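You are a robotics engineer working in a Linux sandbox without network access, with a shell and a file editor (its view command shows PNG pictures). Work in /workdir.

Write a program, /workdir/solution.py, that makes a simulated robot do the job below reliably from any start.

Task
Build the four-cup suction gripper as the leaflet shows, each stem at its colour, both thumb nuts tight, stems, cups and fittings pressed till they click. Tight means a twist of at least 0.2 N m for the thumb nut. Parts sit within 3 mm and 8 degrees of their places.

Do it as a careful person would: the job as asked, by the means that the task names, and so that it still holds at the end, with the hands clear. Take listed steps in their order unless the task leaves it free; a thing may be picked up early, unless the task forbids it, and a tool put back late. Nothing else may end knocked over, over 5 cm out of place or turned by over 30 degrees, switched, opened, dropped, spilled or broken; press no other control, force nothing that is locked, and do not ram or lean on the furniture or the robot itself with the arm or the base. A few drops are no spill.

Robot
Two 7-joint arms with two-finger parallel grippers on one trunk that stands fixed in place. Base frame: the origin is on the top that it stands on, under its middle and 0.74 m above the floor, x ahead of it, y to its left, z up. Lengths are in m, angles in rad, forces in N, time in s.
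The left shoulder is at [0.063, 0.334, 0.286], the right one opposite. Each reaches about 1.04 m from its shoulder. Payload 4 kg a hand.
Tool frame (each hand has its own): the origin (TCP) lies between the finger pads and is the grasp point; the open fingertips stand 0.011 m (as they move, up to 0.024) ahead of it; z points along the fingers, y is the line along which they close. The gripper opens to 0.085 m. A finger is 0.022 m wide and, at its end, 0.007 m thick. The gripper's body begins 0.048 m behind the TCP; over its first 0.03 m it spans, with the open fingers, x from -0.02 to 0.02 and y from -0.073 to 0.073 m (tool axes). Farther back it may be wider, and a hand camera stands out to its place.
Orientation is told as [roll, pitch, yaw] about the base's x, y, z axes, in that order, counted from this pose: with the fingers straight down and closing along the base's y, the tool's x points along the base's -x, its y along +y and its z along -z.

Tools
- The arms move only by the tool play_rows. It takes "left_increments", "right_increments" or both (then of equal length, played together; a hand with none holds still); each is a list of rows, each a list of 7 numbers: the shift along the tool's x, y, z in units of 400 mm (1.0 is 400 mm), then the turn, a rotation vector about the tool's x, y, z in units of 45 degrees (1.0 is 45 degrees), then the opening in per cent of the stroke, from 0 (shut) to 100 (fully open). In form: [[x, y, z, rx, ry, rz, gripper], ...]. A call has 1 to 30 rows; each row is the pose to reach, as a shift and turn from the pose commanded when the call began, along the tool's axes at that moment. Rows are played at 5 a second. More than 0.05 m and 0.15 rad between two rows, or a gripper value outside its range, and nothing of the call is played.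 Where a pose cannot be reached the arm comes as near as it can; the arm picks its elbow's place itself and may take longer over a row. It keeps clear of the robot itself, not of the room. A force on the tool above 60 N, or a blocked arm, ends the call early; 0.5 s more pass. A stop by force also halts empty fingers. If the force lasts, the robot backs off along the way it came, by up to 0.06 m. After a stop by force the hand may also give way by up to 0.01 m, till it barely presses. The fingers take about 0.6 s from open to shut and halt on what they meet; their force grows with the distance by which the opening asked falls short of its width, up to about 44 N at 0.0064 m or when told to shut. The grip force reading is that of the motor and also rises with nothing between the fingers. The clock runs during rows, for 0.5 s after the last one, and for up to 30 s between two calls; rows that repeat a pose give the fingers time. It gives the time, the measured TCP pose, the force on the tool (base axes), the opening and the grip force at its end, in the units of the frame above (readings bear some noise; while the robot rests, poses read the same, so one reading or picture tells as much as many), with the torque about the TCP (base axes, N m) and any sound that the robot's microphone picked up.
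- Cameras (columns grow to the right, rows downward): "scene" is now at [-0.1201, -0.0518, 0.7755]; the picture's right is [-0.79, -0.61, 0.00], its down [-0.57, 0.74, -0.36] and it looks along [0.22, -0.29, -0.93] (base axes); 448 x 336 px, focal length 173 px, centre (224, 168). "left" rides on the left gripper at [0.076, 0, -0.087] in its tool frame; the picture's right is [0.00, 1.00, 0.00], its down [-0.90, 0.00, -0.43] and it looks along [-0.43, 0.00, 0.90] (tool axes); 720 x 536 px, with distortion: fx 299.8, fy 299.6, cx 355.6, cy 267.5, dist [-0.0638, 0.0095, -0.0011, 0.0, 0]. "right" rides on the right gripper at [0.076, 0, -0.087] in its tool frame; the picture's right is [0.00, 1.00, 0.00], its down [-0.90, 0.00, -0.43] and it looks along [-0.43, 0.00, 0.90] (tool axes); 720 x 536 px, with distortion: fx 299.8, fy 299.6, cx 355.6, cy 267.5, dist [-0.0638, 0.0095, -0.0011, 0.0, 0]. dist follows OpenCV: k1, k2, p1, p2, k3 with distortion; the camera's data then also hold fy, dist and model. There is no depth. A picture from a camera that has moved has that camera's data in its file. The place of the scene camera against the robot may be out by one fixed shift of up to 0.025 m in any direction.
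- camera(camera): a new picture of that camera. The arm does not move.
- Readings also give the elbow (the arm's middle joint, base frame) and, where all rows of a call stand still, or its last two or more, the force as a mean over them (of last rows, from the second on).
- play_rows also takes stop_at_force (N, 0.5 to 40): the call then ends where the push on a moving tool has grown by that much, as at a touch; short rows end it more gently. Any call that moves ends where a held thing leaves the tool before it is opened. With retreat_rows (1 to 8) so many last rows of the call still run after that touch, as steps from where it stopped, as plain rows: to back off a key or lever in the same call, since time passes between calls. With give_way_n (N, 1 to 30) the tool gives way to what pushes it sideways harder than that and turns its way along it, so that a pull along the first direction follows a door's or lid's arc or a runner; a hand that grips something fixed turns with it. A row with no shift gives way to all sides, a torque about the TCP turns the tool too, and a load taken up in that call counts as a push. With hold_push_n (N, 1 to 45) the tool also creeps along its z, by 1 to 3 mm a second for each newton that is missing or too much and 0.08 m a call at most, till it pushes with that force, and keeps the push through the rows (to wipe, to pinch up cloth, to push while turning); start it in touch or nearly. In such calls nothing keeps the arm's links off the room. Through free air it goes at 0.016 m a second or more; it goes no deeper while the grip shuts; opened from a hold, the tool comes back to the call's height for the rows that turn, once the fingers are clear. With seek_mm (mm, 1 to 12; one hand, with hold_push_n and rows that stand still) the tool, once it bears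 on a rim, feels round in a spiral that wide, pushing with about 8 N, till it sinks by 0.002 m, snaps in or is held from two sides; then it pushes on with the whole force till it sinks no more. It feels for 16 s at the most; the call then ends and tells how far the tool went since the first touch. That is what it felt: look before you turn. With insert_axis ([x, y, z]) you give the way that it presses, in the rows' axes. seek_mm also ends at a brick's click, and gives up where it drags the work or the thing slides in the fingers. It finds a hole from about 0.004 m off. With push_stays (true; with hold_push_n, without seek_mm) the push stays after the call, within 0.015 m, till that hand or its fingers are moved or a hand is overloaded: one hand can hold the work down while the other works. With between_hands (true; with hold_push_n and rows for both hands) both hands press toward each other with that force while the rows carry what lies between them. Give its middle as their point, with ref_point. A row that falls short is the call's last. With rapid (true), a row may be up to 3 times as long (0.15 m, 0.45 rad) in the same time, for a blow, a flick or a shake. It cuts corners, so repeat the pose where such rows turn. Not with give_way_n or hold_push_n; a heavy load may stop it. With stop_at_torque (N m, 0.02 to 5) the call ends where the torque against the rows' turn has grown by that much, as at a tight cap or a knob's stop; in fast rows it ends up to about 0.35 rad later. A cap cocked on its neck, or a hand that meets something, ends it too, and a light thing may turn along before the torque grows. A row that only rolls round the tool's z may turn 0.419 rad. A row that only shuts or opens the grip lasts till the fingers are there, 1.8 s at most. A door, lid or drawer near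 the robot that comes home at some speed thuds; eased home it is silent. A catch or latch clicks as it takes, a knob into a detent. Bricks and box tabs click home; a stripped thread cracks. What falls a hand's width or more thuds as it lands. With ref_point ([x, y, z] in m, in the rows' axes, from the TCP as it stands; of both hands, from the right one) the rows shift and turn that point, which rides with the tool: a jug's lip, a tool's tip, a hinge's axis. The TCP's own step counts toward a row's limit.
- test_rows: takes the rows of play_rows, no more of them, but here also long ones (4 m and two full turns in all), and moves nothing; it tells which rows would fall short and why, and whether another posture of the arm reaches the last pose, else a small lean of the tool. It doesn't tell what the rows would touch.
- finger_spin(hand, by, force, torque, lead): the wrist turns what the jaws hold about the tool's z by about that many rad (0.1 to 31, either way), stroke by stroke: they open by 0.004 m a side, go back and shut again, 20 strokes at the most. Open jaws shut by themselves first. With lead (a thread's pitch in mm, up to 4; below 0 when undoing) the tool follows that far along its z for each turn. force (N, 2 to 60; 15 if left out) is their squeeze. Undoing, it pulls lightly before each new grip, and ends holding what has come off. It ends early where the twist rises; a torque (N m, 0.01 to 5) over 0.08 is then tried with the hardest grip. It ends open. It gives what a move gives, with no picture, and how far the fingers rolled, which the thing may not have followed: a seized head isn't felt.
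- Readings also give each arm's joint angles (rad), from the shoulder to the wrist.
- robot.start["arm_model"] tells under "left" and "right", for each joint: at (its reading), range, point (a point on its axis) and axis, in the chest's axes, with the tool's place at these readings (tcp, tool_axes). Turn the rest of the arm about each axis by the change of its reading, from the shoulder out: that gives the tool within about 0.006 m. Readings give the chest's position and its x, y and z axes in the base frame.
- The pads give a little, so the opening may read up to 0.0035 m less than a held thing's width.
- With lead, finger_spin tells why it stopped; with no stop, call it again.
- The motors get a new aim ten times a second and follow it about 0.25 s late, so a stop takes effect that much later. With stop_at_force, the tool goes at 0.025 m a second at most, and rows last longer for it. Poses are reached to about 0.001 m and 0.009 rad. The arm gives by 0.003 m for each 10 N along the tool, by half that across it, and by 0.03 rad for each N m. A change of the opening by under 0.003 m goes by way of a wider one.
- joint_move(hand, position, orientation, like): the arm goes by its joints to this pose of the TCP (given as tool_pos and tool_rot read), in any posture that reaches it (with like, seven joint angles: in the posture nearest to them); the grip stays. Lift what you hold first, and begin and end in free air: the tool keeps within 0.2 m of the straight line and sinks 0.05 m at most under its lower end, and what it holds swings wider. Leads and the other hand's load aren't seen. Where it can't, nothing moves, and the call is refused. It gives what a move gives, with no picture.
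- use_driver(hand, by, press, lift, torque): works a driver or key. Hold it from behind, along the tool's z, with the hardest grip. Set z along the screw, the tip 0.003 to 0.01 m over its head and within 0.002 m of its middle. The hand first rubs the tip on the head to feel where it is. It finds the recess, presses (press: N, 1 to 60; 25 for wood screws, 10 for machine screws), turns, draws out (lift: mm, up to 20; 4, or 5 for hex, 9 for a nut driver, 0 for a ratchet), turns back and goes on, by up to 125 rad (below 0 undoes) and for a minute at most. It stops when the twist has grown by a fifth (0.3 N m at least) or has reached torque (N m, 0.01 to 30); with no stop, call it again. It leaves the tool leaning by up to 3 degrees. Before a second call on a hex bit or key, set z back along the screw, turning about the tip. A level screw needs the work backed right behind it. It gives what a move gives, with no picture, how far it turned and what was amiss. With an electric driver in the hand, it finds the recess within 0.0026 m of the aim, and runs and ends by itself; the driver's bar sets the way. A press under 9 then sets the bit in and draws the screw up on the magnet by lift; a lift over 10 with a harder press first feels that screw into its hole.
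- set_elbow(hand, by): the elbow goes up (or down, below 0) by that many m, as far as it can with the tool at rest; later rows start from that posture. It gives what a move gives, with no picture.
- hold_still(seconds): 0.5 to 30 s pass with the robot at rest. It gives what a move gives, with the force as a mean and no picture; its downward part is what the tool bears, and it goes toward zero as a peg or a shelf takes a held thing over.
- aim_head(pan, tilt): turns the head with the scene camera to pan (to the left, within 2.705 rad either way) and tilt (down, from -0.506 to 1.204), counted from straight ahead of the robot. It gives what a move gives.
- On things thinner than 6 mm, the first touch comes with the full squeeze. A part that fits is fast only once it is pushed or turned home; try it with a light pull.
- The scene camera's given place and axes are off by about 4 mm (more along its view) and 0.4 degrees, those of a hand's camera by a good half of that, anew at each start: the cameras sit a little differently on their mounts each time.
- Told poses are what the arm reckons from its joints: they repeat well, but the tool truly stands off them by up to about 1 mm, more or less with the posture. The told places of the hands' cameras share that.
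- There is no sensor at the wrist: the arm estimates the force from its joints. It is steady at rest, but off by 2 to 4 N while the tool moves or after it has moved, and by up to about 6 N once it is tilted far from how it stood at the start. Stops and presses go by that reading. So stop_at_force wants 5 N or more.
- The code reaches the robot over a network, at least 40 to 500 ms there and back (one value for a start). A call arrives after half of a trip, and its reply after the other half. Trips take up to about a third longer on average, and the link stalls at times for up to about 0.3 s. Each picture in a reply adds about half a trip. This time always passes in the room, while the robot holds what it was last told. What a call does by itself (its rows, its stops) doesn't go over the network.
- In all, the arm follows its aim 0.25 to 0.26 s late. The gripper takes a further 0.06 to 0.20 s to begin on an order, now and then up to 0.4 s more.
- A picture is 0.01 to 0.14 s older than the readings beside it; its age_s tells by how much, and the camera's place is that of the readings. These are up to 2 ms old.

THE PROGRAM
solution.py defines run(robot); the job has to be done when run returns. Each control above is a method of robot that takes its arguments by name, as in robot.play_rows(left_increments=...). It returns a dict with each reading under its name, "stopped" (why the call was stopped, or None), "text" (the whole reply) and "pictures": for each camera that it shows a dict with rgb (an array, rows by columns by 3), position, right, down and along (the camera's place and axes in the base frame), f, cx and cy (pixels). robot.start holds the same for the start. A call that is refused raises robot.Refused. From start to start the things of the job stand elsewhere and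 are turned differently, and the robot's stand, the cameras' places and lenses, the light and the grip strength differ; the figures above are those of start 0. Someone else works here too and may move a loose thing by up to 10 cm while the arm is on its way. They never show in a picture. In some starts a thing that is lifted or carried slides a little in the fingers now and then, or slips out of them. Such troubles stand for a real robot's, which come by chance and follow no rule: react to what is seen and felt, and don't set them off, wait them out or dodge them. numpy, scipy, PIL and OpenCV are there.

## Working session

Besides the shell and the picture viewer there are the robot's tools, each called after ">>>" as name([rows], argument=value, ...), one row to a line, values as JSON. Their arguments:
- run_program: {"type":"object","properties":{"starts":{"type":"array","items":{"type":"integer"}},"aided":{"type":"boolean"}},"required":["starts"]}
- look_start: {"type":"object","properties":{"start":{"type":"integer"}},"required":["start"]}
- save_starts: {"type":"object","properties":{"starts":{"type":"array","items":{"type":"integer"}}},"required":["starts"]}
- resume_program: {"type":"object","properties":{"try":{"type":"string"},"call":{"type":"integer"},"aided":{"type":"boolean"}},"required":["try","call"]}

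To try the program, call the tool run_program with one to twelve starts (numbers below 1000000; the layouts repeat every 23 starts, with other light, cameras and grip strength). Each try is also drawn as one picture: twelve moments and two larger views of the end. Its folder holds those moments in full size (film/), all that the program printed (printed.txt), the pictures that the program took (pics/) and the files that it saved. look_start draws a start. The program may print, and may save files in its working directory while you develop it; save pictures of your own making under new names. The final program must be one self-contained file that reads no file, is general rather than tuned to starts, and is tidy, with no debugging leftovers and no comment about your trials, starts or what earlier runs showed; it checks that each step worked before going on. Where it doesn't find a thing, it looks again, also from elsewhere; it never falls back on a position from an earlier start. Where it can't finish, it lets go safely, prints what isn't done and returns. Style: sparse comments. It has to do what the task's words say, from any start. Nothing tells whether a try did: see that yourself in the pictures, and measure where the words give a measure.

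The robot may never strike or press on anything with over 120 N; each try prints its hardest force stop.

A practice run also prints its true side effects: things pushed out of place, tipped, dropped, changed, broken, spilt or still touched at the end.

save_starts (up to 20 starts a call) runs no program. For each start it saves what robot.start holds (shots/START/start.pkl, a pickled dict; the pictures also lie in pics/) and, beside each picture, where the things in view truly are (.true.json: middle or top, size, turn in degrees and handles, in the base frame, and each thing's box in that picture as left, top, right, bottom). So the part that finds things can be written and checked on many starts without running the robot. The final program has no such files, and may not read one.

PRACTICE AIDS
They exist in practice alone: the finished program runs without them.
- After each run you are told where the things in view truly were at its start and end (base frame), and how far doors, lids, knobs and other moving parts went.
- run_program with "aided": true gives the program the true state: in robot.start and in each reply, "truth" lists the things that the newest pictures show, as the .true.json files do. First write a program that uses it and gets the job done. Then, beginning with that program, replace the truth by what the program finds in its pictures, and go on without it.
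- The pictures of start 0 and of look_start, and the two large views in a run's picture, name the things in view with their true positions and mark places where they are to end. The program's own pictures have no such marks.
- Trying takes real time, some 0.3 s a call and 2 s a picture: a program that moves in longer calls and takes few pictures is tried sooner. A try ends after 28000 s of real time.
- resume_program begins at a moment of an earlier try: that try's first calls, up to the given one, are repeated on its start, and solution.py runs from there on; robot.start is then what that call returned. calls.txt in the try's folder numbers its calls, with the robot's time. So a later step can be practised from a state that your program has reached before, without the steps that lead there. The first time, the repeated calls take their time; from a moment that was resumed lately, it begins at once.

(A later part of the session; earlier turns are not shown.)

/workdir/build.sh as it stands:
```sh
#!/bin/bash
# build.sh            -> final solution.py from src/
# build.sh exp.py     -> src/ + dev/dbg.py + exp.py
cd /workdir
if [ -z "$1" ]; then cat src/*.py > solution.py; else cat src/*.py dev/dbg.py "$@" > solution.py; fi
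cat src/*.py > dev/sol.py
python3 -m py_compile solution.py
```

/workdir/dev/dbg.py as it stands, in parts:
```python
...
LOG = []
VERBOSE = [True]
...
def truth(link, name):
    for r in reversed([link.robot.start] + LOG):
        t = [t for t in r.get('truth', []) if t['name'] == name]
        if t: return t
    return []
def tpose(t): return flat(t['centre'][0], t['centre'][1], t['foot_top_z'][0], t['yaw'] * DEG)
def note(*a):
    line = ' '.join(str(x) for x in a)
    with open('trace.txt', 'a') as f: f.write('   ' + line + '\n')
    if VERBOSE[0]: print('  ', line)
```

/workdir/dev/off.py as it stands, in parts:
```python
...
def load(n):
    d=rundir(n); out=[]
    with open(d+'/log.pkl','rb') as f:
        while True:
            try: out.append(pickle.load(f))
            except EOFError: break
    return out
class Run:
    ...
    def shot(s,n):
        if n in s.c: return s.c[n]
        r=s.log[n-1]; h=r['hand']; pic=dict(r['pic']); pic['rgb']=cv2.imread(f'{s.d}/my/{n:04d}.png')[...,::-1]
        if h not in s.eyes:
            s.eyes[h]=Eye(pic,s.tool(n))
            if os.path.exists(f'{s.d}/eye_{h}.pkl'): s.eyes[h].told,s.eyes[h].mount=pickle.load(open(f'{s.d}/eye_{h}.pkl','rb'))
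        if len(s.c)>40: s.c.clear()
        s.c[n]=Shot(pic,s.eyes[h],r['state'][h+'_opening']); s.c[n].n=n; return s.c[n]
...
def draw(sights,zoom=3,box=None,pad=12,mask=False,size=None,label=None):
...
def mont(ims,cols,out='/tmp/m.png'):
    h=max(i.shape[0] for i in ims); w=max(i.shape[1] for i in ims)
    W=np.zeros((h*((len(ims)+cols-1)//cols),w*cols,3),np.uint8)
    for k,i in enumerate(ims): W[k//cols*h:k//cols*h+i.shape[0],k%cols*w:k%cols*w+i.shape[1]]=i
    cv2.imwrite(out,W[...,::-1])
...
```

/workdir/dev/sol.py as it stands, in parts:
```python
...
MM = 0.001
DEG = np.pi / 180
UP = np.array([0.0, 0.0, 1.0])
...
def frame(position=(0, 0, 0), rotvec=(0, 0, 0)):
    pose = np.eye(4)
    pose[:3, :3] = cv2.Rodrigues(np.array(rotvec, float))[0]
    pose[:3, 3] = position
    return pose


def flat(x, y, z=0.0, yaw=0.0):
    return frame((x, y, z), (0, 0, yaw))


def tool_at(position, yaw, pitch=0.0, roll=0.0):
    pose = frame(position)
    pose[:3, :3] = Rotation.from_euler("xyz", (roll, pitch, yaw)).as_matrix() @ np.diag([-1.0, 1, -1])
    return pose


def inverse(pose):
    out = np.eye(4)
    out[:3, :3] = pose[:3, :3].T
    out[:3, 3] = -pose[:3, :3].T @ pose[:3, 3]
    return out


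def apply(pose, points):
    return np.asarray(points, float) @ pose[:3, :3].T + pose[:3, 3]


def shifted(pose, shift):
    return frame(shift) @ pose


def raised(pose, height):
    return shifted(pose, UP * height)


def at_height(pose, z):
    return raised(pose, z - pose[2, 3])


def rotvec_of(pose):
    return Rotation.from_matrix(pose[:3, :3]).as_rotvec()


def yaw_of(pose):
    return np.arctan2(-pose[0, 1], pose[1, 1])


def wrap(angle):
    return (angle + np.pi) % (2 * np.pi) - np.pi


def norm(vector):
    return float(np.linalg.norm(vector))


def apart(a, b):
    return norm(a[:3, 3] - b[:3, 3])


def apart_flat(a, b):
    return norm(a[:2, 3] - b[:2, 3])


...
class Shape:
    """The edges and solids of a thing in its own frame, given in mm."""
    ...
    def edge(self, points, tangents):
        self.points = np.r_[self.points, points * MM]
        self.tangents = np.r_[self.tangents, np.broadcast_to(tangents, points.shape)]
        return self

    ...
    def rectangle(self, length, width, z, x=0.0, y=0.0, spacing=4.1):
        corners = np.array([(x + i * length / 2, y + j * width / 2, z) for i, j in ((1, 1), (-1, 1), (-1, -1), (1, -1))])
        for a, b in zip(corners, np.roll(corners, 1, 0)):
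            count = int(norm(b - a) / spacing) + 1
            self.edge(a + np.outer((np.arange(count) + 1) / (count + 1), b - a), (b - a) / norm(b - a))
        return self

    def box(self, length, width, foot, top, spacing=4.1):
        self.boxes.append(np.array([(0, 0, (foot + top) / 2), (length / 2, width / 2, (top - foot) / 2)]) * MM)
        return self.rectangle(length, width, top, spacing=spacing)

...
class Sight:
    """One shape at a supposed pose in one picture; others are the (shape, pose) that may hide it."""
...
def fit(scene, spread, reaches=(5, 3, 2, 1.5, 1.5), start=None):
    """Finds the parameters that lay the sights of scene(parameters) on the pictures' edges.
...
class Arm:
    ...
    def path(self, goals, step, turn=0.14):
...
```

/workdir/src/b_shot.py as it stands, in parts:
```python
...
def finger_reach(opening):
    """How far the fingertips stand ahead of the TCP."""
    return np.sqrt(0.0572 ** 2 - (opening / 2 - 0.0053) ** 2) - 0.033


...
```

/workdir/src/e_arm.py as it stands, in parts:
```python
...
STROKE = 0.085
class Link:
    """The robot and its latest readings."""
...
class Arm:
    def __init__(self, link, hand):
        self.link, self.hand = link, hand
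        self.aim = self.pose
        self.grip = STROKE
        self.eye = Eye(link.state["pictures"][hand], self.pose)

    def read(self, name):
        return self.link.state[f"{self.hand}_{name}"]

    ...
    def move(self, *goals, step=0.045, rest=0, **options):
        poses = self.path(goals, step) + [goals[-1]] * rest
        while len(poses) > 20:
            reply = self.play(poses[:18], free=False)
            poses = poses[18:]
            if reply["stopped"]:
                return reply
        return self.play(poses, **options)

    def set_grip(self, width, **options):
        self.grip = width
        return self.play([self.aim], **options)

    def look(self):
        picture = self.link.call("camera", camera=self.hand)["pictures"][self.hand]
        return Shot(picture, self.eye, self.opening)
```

View /tmp/m.png

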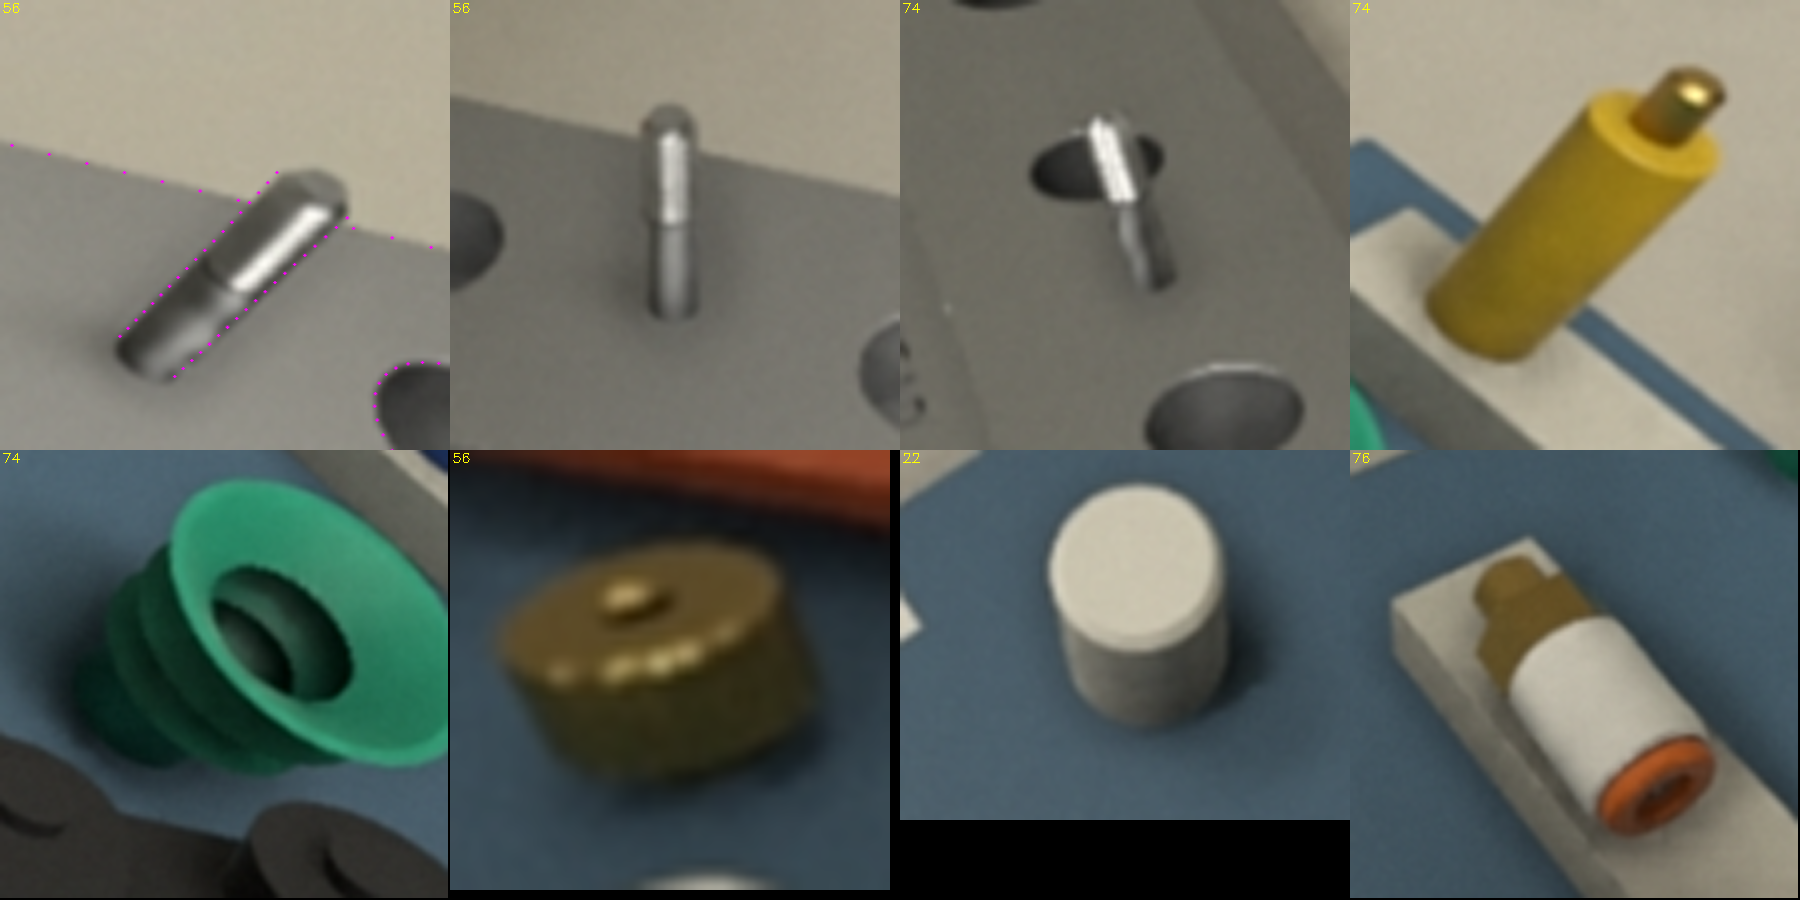

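```bash
cd /workdir; rm -f /tmp/m.png; cat >> dev/off.py <<'E'
class FShape(Shape):
    def ring(self, radius, z, x=0.0):
        angle = np.linspace(0, 2 * np.pi, 30, endpoint=False); cos, sin = np.cos(angle), np.sin(angle)
        return self.edge(np.c_[x + radius * cos, radius * sin, z + 0 * cos], np.c_[-sin, cos, 0 * cos])
    def turned(self, profile, x=0.0):
        profile = np.array(profile, float); self.profiles.append((x * MM, profile * MM))
        for a, b in zip(profile, profile[1:]):
            if a[1]!=b[1]: self.cones += [(x * MM, *((a + (b - a) * (k + 0.5) / 5) * MM), (b[0] - a[0]) / (b[1] - a[1])) for k in range(5)]
        return self
E
sed -i 's/:Shape()/:FShape()/g' /tmp/a.py; python3 /tmp/a.py
```

```text
plug 0.86 [-0.8279 -0.4952 -1.1178 -0.6211 -1.0861 -1.5008 -0.8865 -1.7292] {'r': 8.68, 'rt': 8.9, 'zt': 12.48}
nut 0.85 [-0.6938 -1.1618 -0.6582 -1.246 ] {'r': 12.14, 'rh': 3.58, 'z': 14.79, 'zb': 4.3}
stem 0.8 [-0.2112 -1.1788 -0.044  -1.2808 -0.0642 -1.3378 -0.1625 -1.4428] {'r': 7.8, 'z': 44.25, 'rb': 3.38, 'zt': 51.77}
stemfoot 0.82 [-0.4173 -1.2728 -0.3871 -1.1919 -0.3272 -1.2279 -0.4106 -1.3356] {'z0': 9.36}
cup 0.84 [-0.3839 -1.3187 -0.3207 -1.3056 -0.1986 -1.338  -0.1805 -1.591 ] {'r': 17.06, 'ri': 9.0, 'zi': 26.0, 'r0': 8.28, 'r1': 13.46, 'z1': 15.81, 'r2': 14.46, 'z2': 23.94, 'zt': 33.88}
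coupler 0.82 [-0.2315 -1.2762] {'r': 7.9, 'z0': 15.95, 'z1': 38.26, 'ro': 7.55, 'ri': 3.99, 'zt': 39.41}
sensor 0.82 [-0.206  -1.3222] {'r': 10.11, 'z0': 9.02, 'z1': 32.42, 'rw': 3.78, 'zt': 34.57}
silencer 0.88 [-0.276 -1.315] {'r': 8.63, 'z0': 15.11, 'rt': 6.09, 'zt': 42.04}
```

View /tmp/m.png

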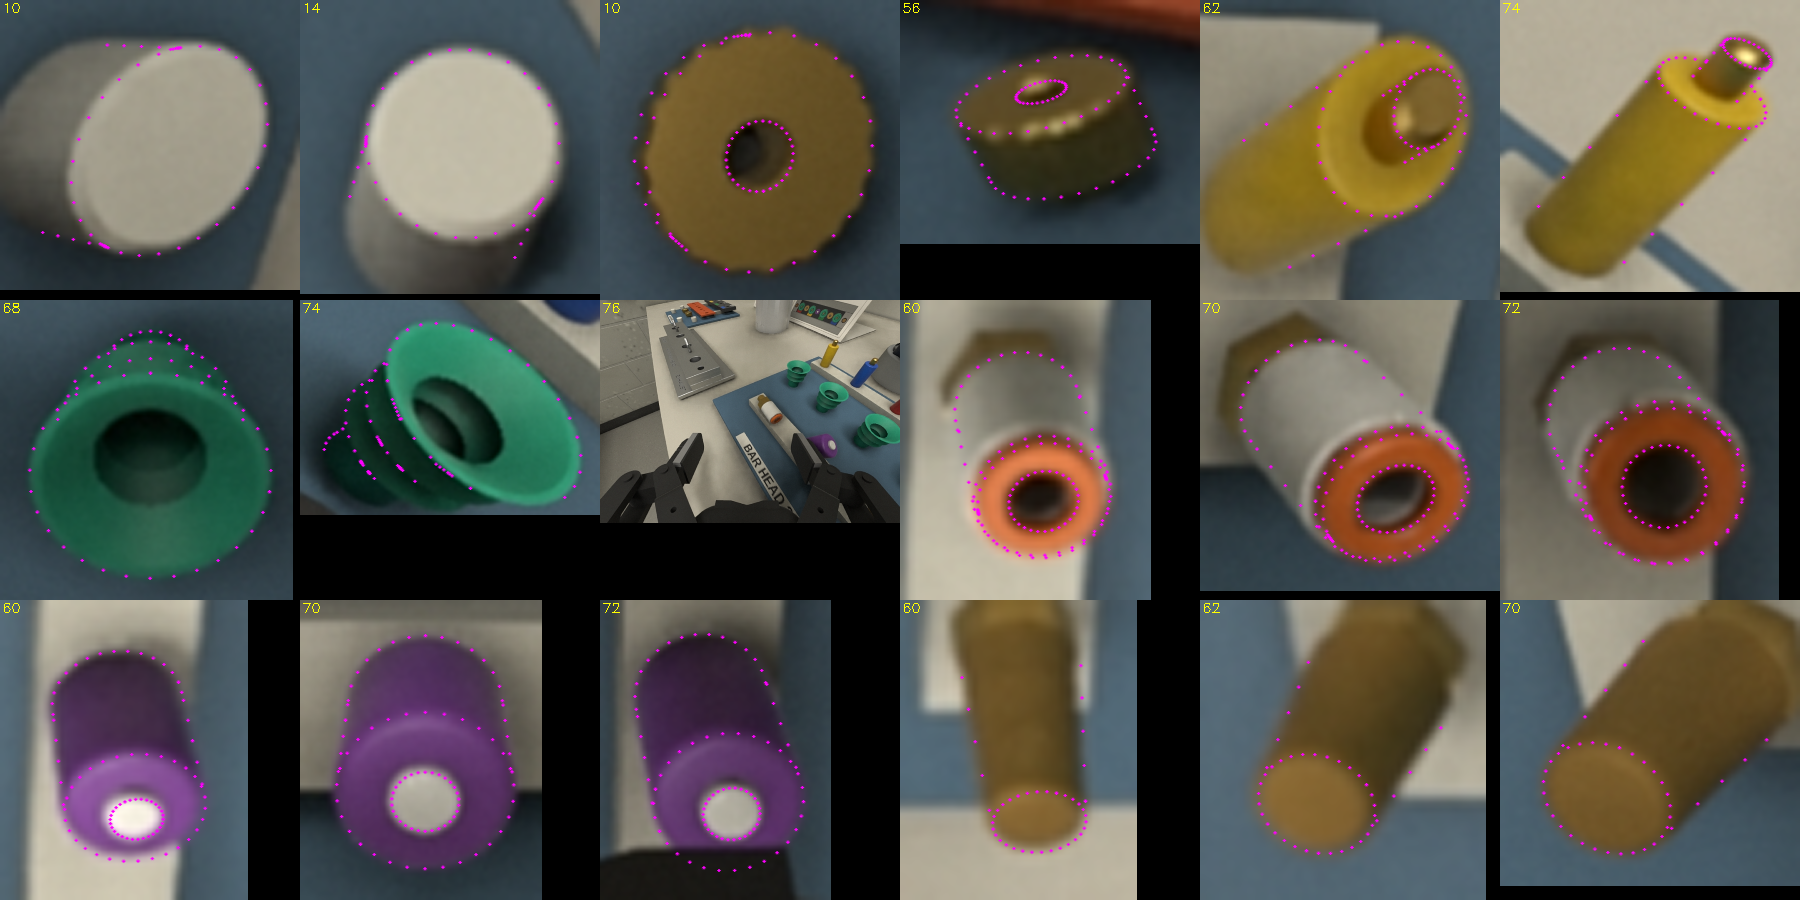

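```bash
cd /workdir; cat > src/d_kit.py <<'E'

# ---------------------------------------------------------------- the kit (mm; x runs from AIR IN to EXHAUST)

PORTS = (-96, -32, 32, 96)
STUDS = (-64, 64)
AIR_IN, EXHAUST = -128, 128
BODY_TOP, GASKET_TOP, PLATE_TOP, STUD_TOP = 34, 38, 48, 61
SPIGOT, SHOULDER = 9, 45


def body_shape():
    shape = Shape().box(284, 54, 0, BODY_TOP).box(283, 103, 0, 8, spacing=8.2)
    for x in PORTS:
        shape.ring(10, BODY_TOP, x)
    for x in (AIR_IN, EXHAUST):
        shape.ring(5.25, BODY_TOP, x)
    for x in STUDS:
        shape.turned([(3, BODY_TOP), (3, STUD_TOP - 1)], x).ring(3, STUD_TOP - 1, x)
    return shape


def sheet_shape(thickness, port_radius):
    shape = Shape().box(228, 52, 0, thickness)
    for x in (0, *PORTS):
        shape.ring(port_radius, thickness, x)
    for x in STUDS:
        shape.ring(3.4, thickness, x)
    return shape


def plate_shape():
    shape = sheet_shape(10, 5.1)
    for x in PORTS:
        shape.rectangle(25.3, 12.3, 10.2, x, -18, spacing=2.3)
    return shape


def round_shape(profile, rings):
    shape = Shape().turned(profile)
    for radius, z in rings:
        shape.ring(radius, z)
    return shape


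@dataclass(frozen=True, eq=False)
class Kind:
    name: str
    shape: Shape
    height: float
    width: float    # where the fingers hold it
    tips: float     # height of the fingertips over its foot
    stands: float   # height of its foot in the kit


SPIGOT_PROFILE = [(4, 0), (4.8, 0.9), (4.8, SPIGOT)]
BODY = body_shape()
GASKET = Kind("gasket", sheet_shape(4, 5.95), 4, 52, -3, 20)
PLATE = Kind("port plate", plate_shape(), 10, 52, 0.5, 20)
PLUG = Kind("filter plug", round_shape([(8, 0), (8.9, 0.8), (8.9, 13.4), (8.2, 14)], [(8.9, 0.8), (8.9, 13.4)]),
            14, 18, 6.5, 8)
NUT = Kind("thumb nut", round_shape([(7, 0), (7, 4), (12.1, 4), (12.1, 15)], [(7, 0), (12.1, 4.2), (12.1, 14.9), (3.5, 15)]),
           15, 24.5, 4, 8)
COUPLER = Kind("hose coupler", round_shape(SPIGOT_PROFILE + [(8.6, 9), (8.6, 16), (8, 16), (8, 37.5), (7.5, 37.5), (7.5, 39.5)],
                                           [(4.8, 0.7), (8, 16), (7.5, 39.5), (4, 39.5)]), 40, 16, 26, 11)
SENSOR = Kind("vacuum sensor", round_shape(SPIGOT_PROFILE + [(10.3, 9), (10.3, 32.5), (3.8, 32.5), (3.8, 34.6)],
                                           [(4.8, 0.7), (10.3, 9.2), (10.3, 32.5), (3.8, 34.6)]), 35, 21, 16, 11)
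SILENCER = Kind("brass silencer", round_shape(SPIGOT_PROFILE + [(8.6, 9), (8.6, 15), (7.8, 15), (6.2, 42.2)],
                                              [(4.8, 0.7), (6.2, 42.2)]), 43, 14.5, 26, 11)
STEM = Kind("cup stem", round_shape(SPIGOT_PROFILE + [(7.9, 9), (7.9, 44.4), (3.4, 44.4), (3.4, 52)],
                                    [(4.8, 0.7), (7.9, 9.3), (7.9, 44.4), (3.4, 52)]), 53, 16, 30, 11)
CUP = Kind("bellows cup", round_shape([(8.2, 0), (8.2, 11), (13.3, 16), (10, 20), (14.3, 24), (11, 27.5), (17, 33.9)],
                                      [(8.2, 0), (13.3, 16), (14.3, 24), (17, 33.9)]), 34, 34, 12, 8)

E
python3 - <<'E'
s=open('src/e_arm.py').read()
s=s.replace("""        self.grip = STROKE
""","""        self.grip = STROKE
        self.shoulder = np.add(link.state["arm_model"][hand]["point"][0], link.state["chest position"])[:2]
""",1)
s=s.replace("""    def set_grip(self""","""    def travel(self, goal, height, rest=1):
        \"\"\"Up to the height, round the shoulder to the goal, and down.\"\"\"
        start, end = (at_height(pose, max(height, pose[2, 3])) for pose in (self.aim, goal))
        a, b = (complex(*(pose[:2, 3] - self.shoulder)) for pose in (start, end))
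        swing, turn = np.log(b / a), yaw_of(end) % (2 * np.pi) - wrap(yaw_of(start) - 2.6) - 2.6
        lean = rotvec_of(inverse(flat(0, 0, 0, turn) @ start) @ end)
        way = abs(swing) * max(abs(a), abs(b)) + abs(end[2, 3] - start[2, 3])
        count = int(max(way / 0.044, (abs(turn) + norm(lean)) / 0.135)) + 1
        poses = [start]
        for k in np.arange(1, count + 1) / count:
            pose, place = flat(0, 0, 0, k * turn) @ start @ frame(rotvec=k * lean), a * np.exp(k * swing)
            pose[:3, 3] = (*(self.shoulder + (place.real, place.imag)), (1 - k) * start[2, 3] + k * end[2, 3])
            poses.append(pose)
        return self.move(*poses, goal, rest=rest)

    def set_grip(self""")
s=s.replace("while len(poses) > 20:","while len(poses) > 22:").replace("poses[:18]","poses[:20]").replace("poses[18:]","poses[20:]")
open('src/e_arm.py','w').write(s)
E
cat > dev/e2.py <<'E'
CACHE='/workdir/dev/cache.pkl'
class T:
    def __init__(s,robot):
        s.L=Link(robot)
        fresh=robot.start['clock']==0
        if not fresh:
            s.c=_pk.load(open(CACHE,'rb')); st=robot.start
            st['arm_model']=s.c['model']; st['pictures']={h:s.c['pic'] for h in ('left','right')}
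        s.l=Arm(s.L,'left'); s.r=Arm(s.L,'right')
        if fresh: s.c={'model':robot.start['arm_model'],'pic':robot.start['pictures']['right']}
        else: s.r.eye.told,s.r.eye.mount=s.c['eye']; s.r.grip=s.r.opening if s.r.read('grip_force')<3 else 0; s.body=s.c['body']
    def setup(s):
        r,l,L=s.r,s.l,s.L; sh=[]
        for p,y in (([0.18,-0.58,0.12],90),([0.16,-0.62,0.10],180),([0.18,-0.66,0.12],250)):
            r.travel(tool_at(p,y*DEG),0.12); sh.append(r.look())
        G=tpose(truth(L,'gasket')[0]); P=tpose(truth(L,'port plate')[0]); e=r.eye
        def scene(v):
            m=e.told@frame(v[:3],v[3:6])
            return [Sight(q,o,X,camera=q.tool@m) for q in sh for o,X in ((GASKET.shape,G@flat(v[6],v[7],v[8],v[9])),(PLATE.shape,P@flat(v[10],v[11],v[8],v[12])))]
        v,sc=fit(scene,[.002]*3+[.005]*3+[.003,.003,.0001,.02,.003,.003,.02],(8,6,4,3,2,1.5,1.5)); note('cal',sc,v*1000)
        e.mount=e.told@frame(v[:3],v[3:6])
        r.travel(tool_at([0.2,-0.66,0.15],np.pi),0.12)
        b=tpose(truth(L,'gripper body')[0]); c=b[:3,3]; a=yaw_of(b)
        l.move(tool_at([c[0]+0.03,c[1]+0.06,0.13],a,0.44),tool_at([c[0],c[1]+0.02,0.085],a,0.44),rest=1)
        l.move(tool_at([c[0],c[1]+0.005,0.04],a,0.44),step=0.02)
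        l.set_grip(0)
        l.move(tool_at([0.32,-0.305,0.041],np.pi/2,0.44),step=0.008,rest=3,free=False)
        l.set_grip(STROKE,free=False)
        l.move(raised(l.aim,0.06))
        l.move(tool_at([0.45,0.35,0.25],np.pi/2))
        r.travel(tool_at([0.32,-0.31,0.12],np.pi),0.12); q=r.look()
        s.body=tpose(truth(L,'gripper body')[0]); s.refit(q)
        s.c.update(eye=(e.told,e.mount),body=s.body); _pk.dump(s.c,open(CACHE,'wb'))
    def refit(s,q,others=(),plate=False):
        def scene(v):
            B=s.body@flat(*v); Pl=raised(B,GASKET_TOP*MM)
            return [Sight(q,PLATE.shape,Pl,others)] if plate else [Sight(q,BODY,B,others)]
        v,sc=fit(scene,[.003,.003,.0005,.02]); s.body=s.body@flat(*v); note('body',round(sc,2),v*1000,s.body[:3,3],yaw_of(s.body)/DEG)
    def settle(s,goal,tol=0.00025):
        for i in range(3):
            if apart_flat(s.r.pose,goal)<tol and apart(s.r.pose,goal)<2*tol: break
            s.r.move(goal)
    def pick(s,kind,P,yaw=np.pi,H=0.13,grip=0):
        r=s.r; up=kind.tips*MM+finger_reach(kind.width*MM); r.grip=(kind.width+14)*MM
        r.travel(tool_at(P[:3,3]+UP*(kind.height*MM+0.05),yaw),H); q=r.look()
        sheet=kind in (GASKET,PLATE)
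        v,sc=fit(lambda v:[Sight(q,kind.shape,P@flat(v[0],v[1],0,v[2]))],[.003,.003,.02 if sheet else 1e-6]); P=P@flat(v[0],v[1],0,v[2]); note('part',kind.name,round(sc,2),v*1000,P[:3,3])
        if sheet: yaw=yaw_of(P)
        G=tool_at(P[:3,3]+UP*up,yaw)
        r.move(at_height(G,r.aim[2,3]-0.01),G,step=0.012,rest=1); s.settle(G)
        r.set_grip(grip)
        held=inverse(r.pose)@P; note('held',held[:3,3]*1000)
        if not sheet: held[:3,:3]=np.diag([-1.,1,-1])
        held[1,3]=0
        r.move(raised(r.aim,0.02),step=0.007)
        return held
    def inhand(s,q,kind,held):
        piv=frame((0,0,0.018))
        H=lambda v: piv@frame(v[:3],v[3:])@inverse(piv)@held
        v,sc=fit(lambda v:[Sight(q,kind.shape,q.tool@H(v))],[.001,.001,.001,.02,.05,.02],(4,3,2,1.5)); note('inhand',round(sc,2),v*1000)
        t=[t for t in LOG[-1].get('truth',[]) if kind.name in t['name'] and norm(np.array(t['centre'])-q.tool[:3,3])<0.05]
        note('expect',apply(q.tool@held,(0,0,kind.height*MM/2)),[(k['centre'],k['tilt']) for k in t])
        return H(v)
    def bring(s,kind,held,u,z,gap=30,plate=False,H=0.13):
        r=s.r; sheet=kind in (GASKET,PLATE)
        tool=lambda z:s.body@flat(u*MM,0,z*MM,0 if sheet else np.pi/2)@inverse(held)
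        r.travel(tool(z+gap),H); q=r.look(); s.refit(q,((kind.shape,q.tool@held),),plate); h=s.inhand(q,kind,held)
        if sheet: held=h
        r.move(tool(z+gap-8),tool(z+2),step=0.01,rest=1); s.settle(tool(z+2)); note('goal',tool(z)[:3,3]*1000)
        return tool
    def check(s,name,H=0.12):
        s.r.move(at_height(s.r.aim,H),step=0.02); s.r.look()
        note('truth',[(t['name'],t['centre'],t['foot_top_z'],t['tilt'],t['yaw']) for t in LOG[-1]['truth'] if (name in t['name'] or 'body' in t['name']) and -0.46<t['centre'][1]<-0.15])
E
cat > dev/e3.py <<'E'
def run(robot):
    VERBOSE[0]=False
    s=T(robot); r=s.r; s.setup()
    plugs=[tpose(t) for t in truth(s.L,'filter plug')]; G=tpose(truth(s.L,'gasket')[0]); P=tpose(truth(s.L,'port plate')[0])
    for p,u in zip(plugs,PORTS):
        held=s.pick(PLUG,p,H=0.11); tool=s.bring(PLUG,held,u,BODY_TOP,H=0.11)
        r.move(tool(BODY_TOP-5.5),step=0.002,stop_at_force=8)
        r.set_grip(0.024); s.check('plug')
    for kind,p,z in ((GASKET,G,BODY_TOP+4),(PLATE,P,GASKET_TOP+1)):
        held=s.pick(kind,p,np.pi/2,H=0.11); tool=s.bring(kind,held,0,STUD_TOP,gap=25,H=0.11)
        r.look()
        r.move(tool(z),step=0.002,stop_at_force=8)
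        r.look()
        r.set_grip(0.07); s.check(kind.name)
E
./build.sh dev/e2.py dev/e3.py
```

```text
(no output)
```

>>> run_program(starts=[8], aided=true)

```text
start 8: the program ran to its end; ended at 138 s after 92 calls; force stops 0; side effects: none; picture: runs/009_start8/film.png
truly, at the start (base frame, m): gripper body middle [0.208, -0.311, 0.03], turned 99.0 degrees; filter plug middle [0.247, -0.725, 0.015], turned -90.0 degrees; filter plug middle [0.29, -0.695, 0.015], turned -90.0 degrees; filter plug middle [0.29, -0.545, 0.015], turned -90.0 degrees; filter plug middle [0.247, -0.515, 0.015], turned -90.0 degrees; gasket middle [0.196, -0.62, 0.022], turned 90.0 degrees; port plate middle [0.114, -0.62, 0.025], turned 90.0 degrees; thumb nut middle [0.248, -0.65, 0.016], turned -90.0 degrees; thumb nut middle [0.248, -0.59, 0.016], turned -90.0 degrees; hose coupler middle [0.267, -0.07, 0.031], turned 90.0 degrees; vacuum sensor middle [0.267, 0.0, 0.029], turned 90.0 degrees; brass silencer middle [0.267, 0.07, 0.033], turned 90.0 degrees; red cup stem middle [0.122, 0.03, 0.038], turned 90.0 degrees; green cup stem middle [0.122, 0.09, 0.038], turned 90.0 degrees; bellows cup middle [0.194, -0.09, 0.025], turned -90.0 degrees; bellows cup middle [0.194, -0.03, 0.025], turned -90.0 degrees
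truly, at the end (base frame, m): gripper body middle [0.317, -0.309, 0.03], turned 90.0 degrees; gasket middle [0.317, -0.309, 0.037], turned 90.0 degrees; port plate middle [0.313, -0.309, 0.061], turned 90.0 degrees; hose coupler middle [0.267, -0.07, 0.031], turned 90.0 degrees; vacuum sensor middle [0.267, 0.0, 0.029], turned 90.0 degrees; brass silencer middle [0.267, 0.07, 0.033], turned 90.0 degrees; red cup stem middle [0.122, 0.03, 0.038], turned 90.0 degrees; yellow cup stem middle [0.122, -0.09, 0.038], turned 90.0 degrees; green cup stem middle [0.122, 0.09, 0.038], turned 90.0 degrees; blue cup stem middle [0.122, -0.03, 0.038], turned 90.0 degrees; bellows cup middle [0.194, -0.09, 0.025], turned -90.0 degrees; bellows cup middle [0.194, -0.03, 0.025], turned -90.0 degrees; bellows cup middle [0.194, 0.03, 0.025], turned -90.0 degrees; bellows cup middle [0.194, 0.09, 0.025], turned -90.0 degrees; parts board middle [0.202, -0.62, 0.01], turned 90.0 degrees; parts board middle [0.202, 0.0, 0.01], turned 90.0 degrees
```

```bash
cd /workdir; d=$(ls -d runs/* | tail -1); grep -v camera $d/trace.txt | awk '/^#2[0-9] |^#3[0-9] /{print; next} /^   /{print}' | cut -c1-250; echo; grep -v camera $d/trace.txt | tail -40 | grep '^#' | cut -c1-250
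```

```text
   cal 0.9641566202679815 [ 0.8464 -1.5844  3.7516  2.7439 -1.4152 -3.2182 -1.1647  0.7117  0.0107 -1.1452 -1.0765  0.65   -1.7458]
   body 0.73 [-1.2292  0.9603 -0.0781  3.7489] [ 0.316  -0.3102 -0.0001] 90.21479712519053
   part filter plug 0.93 [ 1.2091 -0.1788  0.    ] [ 0.2898 -0.5462  0.008 ]
#20 45.2 r   p[290.5, -546.2, 38.9] r[-0.002, 0.0, -3.142] F[-0.1, -2.2, 1.1] o0.0315 g0.2 
#21 46.1 r   p[288.8, -546.1, 37.7] r[-0.002, -0.002, -3.142] F[0.7, -0.2, 0.3] o0.0315 g0.0 
#22 47.1 r   p[290.5, -545.7, 38.7] r[0.005, 0.006, -3.142] F[-0.3, -0.1, -1.4] o0.0315 g0.0 
#23 48.4 r   p[290.5, -545.8, 38.8] r[0.005, 0.006, -3.142] F[-0.1, 0.5, -1.5] o0.0181 g31.5 
   held [-0.8634  0.2554 30.797 ]
#24 49.8 r   p[290.4, -546.0, 58.8] r[0.005, 0.007, -3.142] F[0.3, -1.0, -0.3] o0.0181 g32.0 
#25 52.1 r   p[316.7, -405.8, 94.5] r[-0.002, -0.002, -3.133] F[-0.1, 0.5, 0.9] o0.0181 g31.7 
   body 0.77 [ 0.1807 -0.0898 -0.1437  0.5991] [ 0.3161 -0.31   -0.0002] 90.24912159796354
   inhand 0.79 [ -0.0866  -0.6811   0.1827   8.3792 -34.1067   0.3609]
   expect [ 0.3153 -0.408   0.0707] [([0.316, -0.406, 0.072], 2)]
#27 54.3 r   p[317.4, -406.5, 66.7] r[0.0, -0.003, -3.133] F[-0.9, -1.5, -0.4] o0.0181 g31.9 
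#28 55.3 r   p[317.5, -406.5, 66.8] r[0.0, -0.003, 3.14] F[-1.7, -1.2, -0.2] o0.0181 g32.1 
#29 56.2 r   p[317.9, -405.8, 66.5] r[0.002, 0.002, -3.135] F[-0.4, -1.5, 0.8] o0.0181 g31.3 
#30 57.3 r   p[317.3, -405.1, 66.5] r[0.002, 0.002, -3.135] F[-0.8, -0.2, 0.8] o0.0181 g31.7 
   goal [ 317.4096 -406.0434   64.5752]
#31 58.9 r  {'stop_at_force': 8} p[317.1, -406.0, 59.0] r[0.0, 0.0, 3.139] F[-0.2, -0.3, 1.0] o0.0181 g31.9 
#32 60.0 r   p[317.1, -406.0, 59.1] r[0.0, 0.0, 3.139] F[-0.7, -0.1, 1.2] o0.0236 g0.1 
#33 61.5 r   p[316.9, -406.9, 120.8] r[0.002, 0.001, 3.139] F[1.2, -0.2, 0.0] o0.0236 g0.0 
   truth [('gripper body', [0.317, -0.309, 0.03], [0.0, 0.061], 0, 90.0), ('filter plug', [0.317, -0.404, 0.027], [0.02, 0.034], 0, -95.0)]
#35 64.3 r   p[247.6, -514.9, 70.9] r[-0.004, 0.0, 3.14] F[-0.9, 1.1, 0.7] o0.0315 g0.1 
   part filter plug 0.96 [ 1.3055 -0.2921 -0.    ] [ 0.2467 -0.5163  0.008 ]
#37 66.3 r   p[246.4, -515.9, 38.7] r[-0.002, 0.0, 3.142] F[0.1, 0.7, 0.2] o0.0315 g0.0 
#38 67.3 r   p[247.2, -516.5, 38.7] r[-0.002, 0.002, 3.142] F[-0.1, -0.6, 2.5] o0.0315 g0.0 
#39 68.2 r   p[246.4, -515.8, 38.1] r[0.004, -0.005, 3.141] F[-1.0, -0.3, -0.8] o0.0315 g0.2 
   held [ 0.0531 -0.732  30.8017]
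   body 0.73 [ 0.1166 -0.0828  0.3181 -0.0813] [ 0.3162 -0.3099  0.0001] 90.24446600249695
   inhand 0.76 [  0.0229  -0.5958   0.3153  -3.402  -16.4041  -0.0334]
   expect [ 0.3158 -0.3437  0.0703] [([0.316, -0.342, 0.071], 3)]
   goal [ 316.2945 -341.9311   64.898 ]
   truth [('gripper body', [0.317, -0.309, 0.03], [0.0, 0.061], 0, 90.0), ('filter plug', [0.317, -0.404, 0.027], [0.02, 0.034], 0, -95.0), ('filter plug', [0.317, -0.341, 0.027], [0.02, 0.034], 0, -93.0)]
   part gasket 0.97 [-1.5732  0.7673 -1.3623] [ 0.1952 -0.6216  0.02  ]
   held [ 0.0365 -0.433  17.3001]
   body 0.77 [-0.0011 -0.3091 -0.478  -4.4125] [ 0.3165 -0.3099 -0.0004] 89.9916465670102
   inhand 0.81 [ -0.5159  -0.5413  -0.1311 -12.3534  -4.2353   1.0188]
   expect [ 0.3149 -0.3109  0.0885] [([0.316, -0.309, 0.089], 1)]
   goal [ 315.7574 -310.2983   77.7822]
   truth [('gripper body', [0.317, -0.309, 0.03], [0.0, 0.061], 0, 90.0), ('gasket', [0.317, -0.309, 0.037], [0.035, 0.039], 0, 90.0)]
   part port plate 0.85 [-0.9897  0.7499 -1.3457] [ 0.1133 -0.621   0.02  ]
   held [-0.4039  0.2932 21.2017]
   body 0.51 [-0.2471  1.8411 -0.0304  4.4674] [ 0.3147 -0.3102 -0.0004] 90.24761026702897
   inhand 0.86 [-0.7499 -0.6561  0.0669  2.263  -3.4659 -0.2414]
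   expect [ 0.3144 -0.3093  0.0899] [([0.316, -0.308, 0.09], 0)]
   goal [ 314.0259 -311.3777   81.8535]
   truth [('gripper body', [0.317, -0.309, 0.03], [0.0, 0.061], 0, 90.0), ('port plate', [0.313, -0.309, 0.061], [0.039, 0.083], 45, 90.0)]

#57 91.8 r   p[195.5, -621.6, 37.2] r[0.002, 0.002, 1.571] F[-2.6, -0.1, 1.3] o0.0659 g0.1 
#58 92.8 r   p[194.7, -621.2, 37.1] r[0.002, 0.002, 1.572] F[-1.7, -1.4, 0.6] o0.0659 g0.1 
#59 94.6 r   p[194.8, -621.5, 37.3] r[0.0, 0.002, 1.566] F[1.2, -0.3, -0.5] o0.0521 g31.8 
#60 96.0 r   p[194.5, -621.1, 57.6] r[0.0, 0.002, 1.566] F[-1.8, -0.6, 0.3] o0.0521 g31.6 
#61 99.5 r   p[315.9, -309.8, 103.6] r[-0.003, -0.002, 1.572] F[-0.1, -0.1, -1.1] o0.0521 g31.5 
#63 101.5 r   p[315.7, -310.8, 80.1] r[-0.011, 0.009, 1.571] F[-2.1, -0.4, -0.1] o0.0521 g31.7 
#64 102.5 r   p[316.0, -310.9, 80.3] r[-0.012, 0.009, 1.567] F[-1.1, -0.5, 0.3] o0.0521 g32.0 
#65 103.4 r   p[315.8, -309.6, 80.0] r[-0.012, 0.009, 1.562] F[-0.4, -0.6, -0.2] o0.0521 g31.9 
#66 104.4 r   p[315.2, -310.5, 79.3] r[-0.018, 0.002, 1.571] F[-0.8, 0.3, -0.1] o0.0521 g32.0 
#68 108.2 r  {'stop_at_force': 8} p[316.1, -310.4, 55.2] r[-0.011, 0.009, 1.571] F[0.4, 0.3, 2.2] o0.0521 g32.1 
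#70 109.9 r   p[316.1, -310.5, 54.1] r[-0.011, 0.009, 1.571] F[-0.2, 1.1, 2.1] o0.0705 g0.1 
#71 111.5 r   p[315.9, -310.3, 121.1] r[-0.012, 0.009, 1.571] F[-0.9, -0.1, -1.6] o0.0705 g0.0 
#73 115.7 r   p[113.3, -619.6, 79.2] r[0.004, -0.002, 1.567] F[-0.4, -1.6, 1.1] o0.0663 g0.1 
#75 117.8 r   p[113.9, -621.1, 40.9] r[0.004, -0.002, 1.567] F[0.8, -0.5, 0.8] o0.0663 g0.0 
#76 118.8 r   p[113.5, -621.4, 41.1] r[-0.004, 0.006, 1.576] F[1.0, 0.2, -0.4] o0.0663 g0.0 
#77 119.8 r   p[112.9, -620.4, 39.9] r[0.003, -0.002, 1.567] F[-0.4, -0.5, 1.5] o0.0663 g0.0 
#78 120.7 r   p[113.6, -621.4, 41.3] r[0.003, -0.002, 1.567] F[-0.6, 0.7, 1.3] o0.0663 g0.0 
#79 122.6 r   p[113.5, -621.5, 41.2] r[-0.002, -0.005, 1.569] F[-2.2, 0.3, 0.0] o0.0521 g31.5 
#80 123.9 r   p[112.7, -621.2, 61.7] r[-0.002, -0.005, 1.567] F[0.2, -2.3, -3.5] o0.0521 g31.2 
#81 127.5 r   p[315.4, -309.1, 105.8] r[-0.005, -0.007, 1.574] F[-0.6, -2.1, -0.6] o0.0521 g32.1 
#83 129.5 r   p[314.5, -312.4, 84.4] r[0.0, 0.0, 1.574] F[-0.7, 1.0, -2.0] o0.0521 g31.7 
#84 130.4 r   p[313.5, -311.4, 84.2] r[0.0, 0.0, 1.574] F[-1.3, -0.3, -1.0] o0.0521 g32.4 
#85 131.4 r   p[314.0, -310.9, 83.7] r[0.0, 0.0, 1.574] F[-0.9, -0.6, -1.7] o0.0521 g32.4 
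#86 132.3 r   p[314.6, -311.5, 83.9] r[0.007, -0.005, 1.574] F[-1.0, 0.5, -2.2] o0.0521 g31.6 
#88 134.3 r  {'stop_at_force': 8} p[314.3, -311.5, 81.8] r[0.007, -0.005, 1.574] F[-2.6, -0.1, -1.6] o0.0521 g31.5 {'stopped': "stopped in row 4 (right hand): the force on the tool changed by as much as was asked; the commanded pose now lies on the r
#90 135.9 r   p[314.4, -311.4, 81.9] r[0.007, -0.005, 1.574] F[-1.5, 0.7, 1.6] o0.0709 g0.2 
#91 137.1 r   p[314.0, -311.9, 119.4] r[0.002, -0.005, 1.574] F[-1.6, -0.6, -2.4] o0.0709 g0.1 
```

```bash
cd /workdir; grep '^#88' runs/009_start8/trace.txt; cat > dev/e4.py <<'E'
def run(robot):
    VERBOSE[0]=False
    s=T(robot); r=s.r
    G=tool_at([0.316,-0.34,0.09],np.pi)
    r.travel(raised(G,0.03),0.12)
    def err(tag): print(tag,((r.pose[:3,3]-r.aim[:3,3])*1000).round(1),(1000*rotvec_of(r.pose@inverse(r.aim))).round(0),r.force)
    for step,rest in ((0.01,1),(0.01,1),(0.01,8),(0.002,0),(0.002,0),(0.002,5)):
        r.move(raised(G,0.03),free=False); err('up')
        r.move(G,step=step,rest=rest,free=False); err(f'down {step} {rest}')
    for i in range(3):
        r.move(G,rest=3,free=False); err('stay')
    for i in range(6):
        r.move(shifted(G,(0.0003*(i+1),0,0)),free=False); err(f'x+{0.3*(i+1):.1f}')
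    for i in range(6):
        r.move(raised(r.aim,-0.002),step=0.0005,free=False); err(f'z-2')
    for i in range(3):
        r.move(raised(G,0.03),free=False); err('up')
        r.move(G,step=0.003,free=False,stop_at_force=8); err(f'guard')
E
./build.sh dev/e2.py dev/e4.py
```

```text
#88 134.3 r  {'stop_at_force': 8} p[314.3, -311.5, 81.8] r[0.007, -0.005, 1.574] F[-2.6, -0.1, -1.6] o0.0521 g31.5 {'stopped': "stopped in row 4 (right hand): the force on the tool changed by as much as was asked; the commanded pose now lies on the row's line, as far along as the tool got", 'stopped in row 4 (right hand)': "the force on the tool changed by as much as was asked; the commanded pose now lies on the row's line, as far along as the tool got"}
```

>>> resume_program(try="009_start8", call=15)

```text
start 8: the program ran to its end; ended at 100 s after 34 calls; force stops 0; side effects: none; picture: runs/010_start8/film.png
truly, at the start (base frame, m): gripper body middle [0.208, -0.311, 0.03], turned 99.0 degrees; filter plug middle [0.247, -0.725, 0.015], turned -90.0 degrees; filter plug middle [0.29, -0.695, 0.015], turned -90.0 degrees; filter plug middle [0.29, -0.545, 0.015], turned -90.0 degrees; filter plug middle [0.247, -0.515, 0.015], turned -90.0 degrees; gasket middle [0.196, -0.62, 0.022], turned 90.0 degrees; port plate middle [0.114, -0.62, 0.025], turned 90.0 degrees; thumb nut middle [0.248, -0.65, 0.016], turned -90.0 degrees; thumb nut middle [0.248, -0.59, 0.016], turned -90.0 degrees; hose coupler middle [0.267, -0.07, 0.031], turned 90.0 degrees; vacuum sensor middle [0.267, 0.0, 0.029], turned 90.0 degrees; brass silencer middle [0.267, 0.07, 0.033], turned 90.0 degrees; red cup stem middle [0.122, 0.03, 0.038], turned 90.0 degrees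; green cup stem middle [0.122, 0.09, 0.038], turned 90.0 degrees; bellows cup middle [0.194, -0.09, 0.025], turned -90.0 degrees; bellows cup middle [0.194, -0.03, 0.025], turned -90.0 degrees
truly, at the end (base frame, m): gripper body middle [0.317, -0.309, 0.03], turned 90.0 degrees; filter plug middle [0.29, -0.545, 0.015], turned -90.0 degrees; filter plug middle [0.247, -0.515, 0.015], turned -90.0 degrees; gasket middle [0.196, -0.62, 0.022], turned 90.0 degrees; port plate middle [0.114, -0.62, 0.025], turned 90.0 degrees; thumb nut middle [0.248, -0.59, 0.016], turned -90.0 degrees; hose coupler middle [0.267, -0.07, 0.031], turned 90.0 degrees; vacuum sensor middle [0.267, 0.0, 0.029], turned 90.0 degrees; brass silencer middle [0.267, 0.07, 0.033], turned 90.0 degrees; red cup stem middle [0.122, 0.03, 0.038], turned 90.0 degrees; yellow cup stem middle [0.122, -0.09, 0.038], turned 90.0 degrees; green cup stem middle [0.122, 0.09, 0.038], turned 90.0 degrees; blue cup stem middle [0.122, -0.03, 0.038], turned 90.0 degrees; bellows cup middle [0.194, -0.09, 0.025], turned -90.0 degrees; bellows cup middle [0.194, -0.03, 0.025], turned -90.0 degrees; bellows cup middle [0.194, 0.03, 0.025], turned -90.0 degrees
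up [-0.1  0.   0.2] [ 2. -0. -0.] [-1.2  1.   0.2]
down 0.01 1 [-0.2  0.1 -0.4] [2. 0. 2.] [0.  1.1 1.7]
up [-0.2  0.3  0.3] [-0. -2. -0.] [-0.7  0.4  0. ]
down 0.01 1 [ 0.4  0.2 -0.5] [2. 0. 2.] [-0.7 -2.8  0.5]
up [0.2 0.1 0.3] [ 0. -2.  2.] [-0.5  0.3 -0.2]
down 0.01 8 [ 0.   0.1 -0.3] [ 2. -0. -0.] [ 0.2  2.9 -0.2]
up [-0.1  0.   0.2] [ 0. -2.  2.] [-1.3  0.2  0.4]
down 0.002 0 [0.4 0.  0. ] [ 2.  2. -0.] [-1.2 -1.7  0.6]
up [ 0.3 -0.2  0.1] [ 0. -2.  2.] [-0.9 -0.7 -0.4]
down 0.002 0 [ 0.1  0.  -0.6] [2. 2. 2.] [-0.6  0.6  2.1]
up [ 0.2 -0.3  0. ] [ 0. -2.  2.] [-1.2  1.  -0.9]
down 0.002 5 [-0.1 -0.1 -0.4] [ 2. -0. -0.] [0.2 0.3 0.7]
stay [-0.1 -0.1 -0.5] [ 2. -0. -0.] [-0.2  0.4  0.6]
stay [-0.1 -0.1 -0.5] [ 2. -0. -0.] [0.1 0.6 1. ]
stay [-0.1 -0.1 -0.5] [ 2. -0. -0.] [0.1 1.1 1. ]
x+0.3 [-0.4 -0.1 -0.5] [ 2. -0. -0.] [0.4 1.1 1. ]
x+0.6 [ 0.3 -0.7 -0.1] [ 2. -0. -0.] [0.5 1.4 0.5]
x+0.9 [-0.4 -0.3 -0.1] [ 2. -0. -0.] [0.1 1.4 0.2]
x+1.2 [ 0.1 -0.2 -0.3] [ 2.  2. -0.] [-0.1  1.4  1.5]
x+1.5 [-0.1 -0.3  0. ] [ 2. -0. -0.] [0.  1.1 1.4]
x+1.8 [-0.3 -0.1 -0.6] [ 0.  0. -0.] [0.3 0.6 0.2]
z-2 [-0.1 -0.2  0.2] [ 2. -0. -0.] [-0.3  0.1 -0.8]
z-2 [-0.2 -0.2  0.1] [ 2. -0. -0.] [-0.2  0.3 -1.3]
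z-2 [-0.5 -0.4 -0.2] [ 2. -0. -0.] [ 0.1 -0.4  0.6]
z-2 [-0.4 -0.5 -0.1] [ 2. -0. -0.] [-0.2  0.6  0.9]
z-2 [-0.5  0.  -0.3] [ 2.  2. -0.] [-3.2  0.1  0.1]
z-2 [-0.6 -0.3 -0.6] [ 2. -0. -0.] [-1.6  0.6 -0.2]
up [ 0.3 -1.3 -0.2] [2. 0. 0.] [-1.1  0.7 -0.2]
guard [ 0.  -0.8 -0.5] [ 2. -0. -0.] [-1.   0.1  1.6]
up [-0.1  0.5  0.2] [-0. -2. -0.] [ 0.2 -1.9 -0.1]
guard [ 0.6 -0.2 -0.2] [ 2.  2. -0.] [-1.  -0.9 -0.1]
up [-0.4 -0.2  0.1] [-0. -2. -0.] [-0.9  0.8 -0.4]
guard [-0.2 -0.1  0.3] [ 2.  2. -0.] [ 0.1 -0.1 -0.3]
```

```bash
cd /workdir
cat > /tmp/a.py <<'E'
import sys; sys.path.insert(0,'/workdir/dev')
from off import *
R=Run(9); c=pickle.load(open('/workdir/dev/cache.pkl','rb')); pickle.dump(c['eye'],open(R.d+'/eye_right.pkl','wb'))
B=flat(.3165,-.3099,0,90.1*DEG)
ims=[]
for n,k,z in ((26,PLUG,.0308),(62,GASKET,.0173),(82,PLATE,.0212)):
    s=R.shot(n); H=s.tool@frame((0,0,z),(0,np.pi,0))
    ims.append(draw([Sight(s,BODY,B,((k.shape,H),)),Sight(s,k.shape,H)],1.4,(130,0,590,460)))
mont(ims,3)
E
python3 /tmp/a.py
```

```text
(no output)
```

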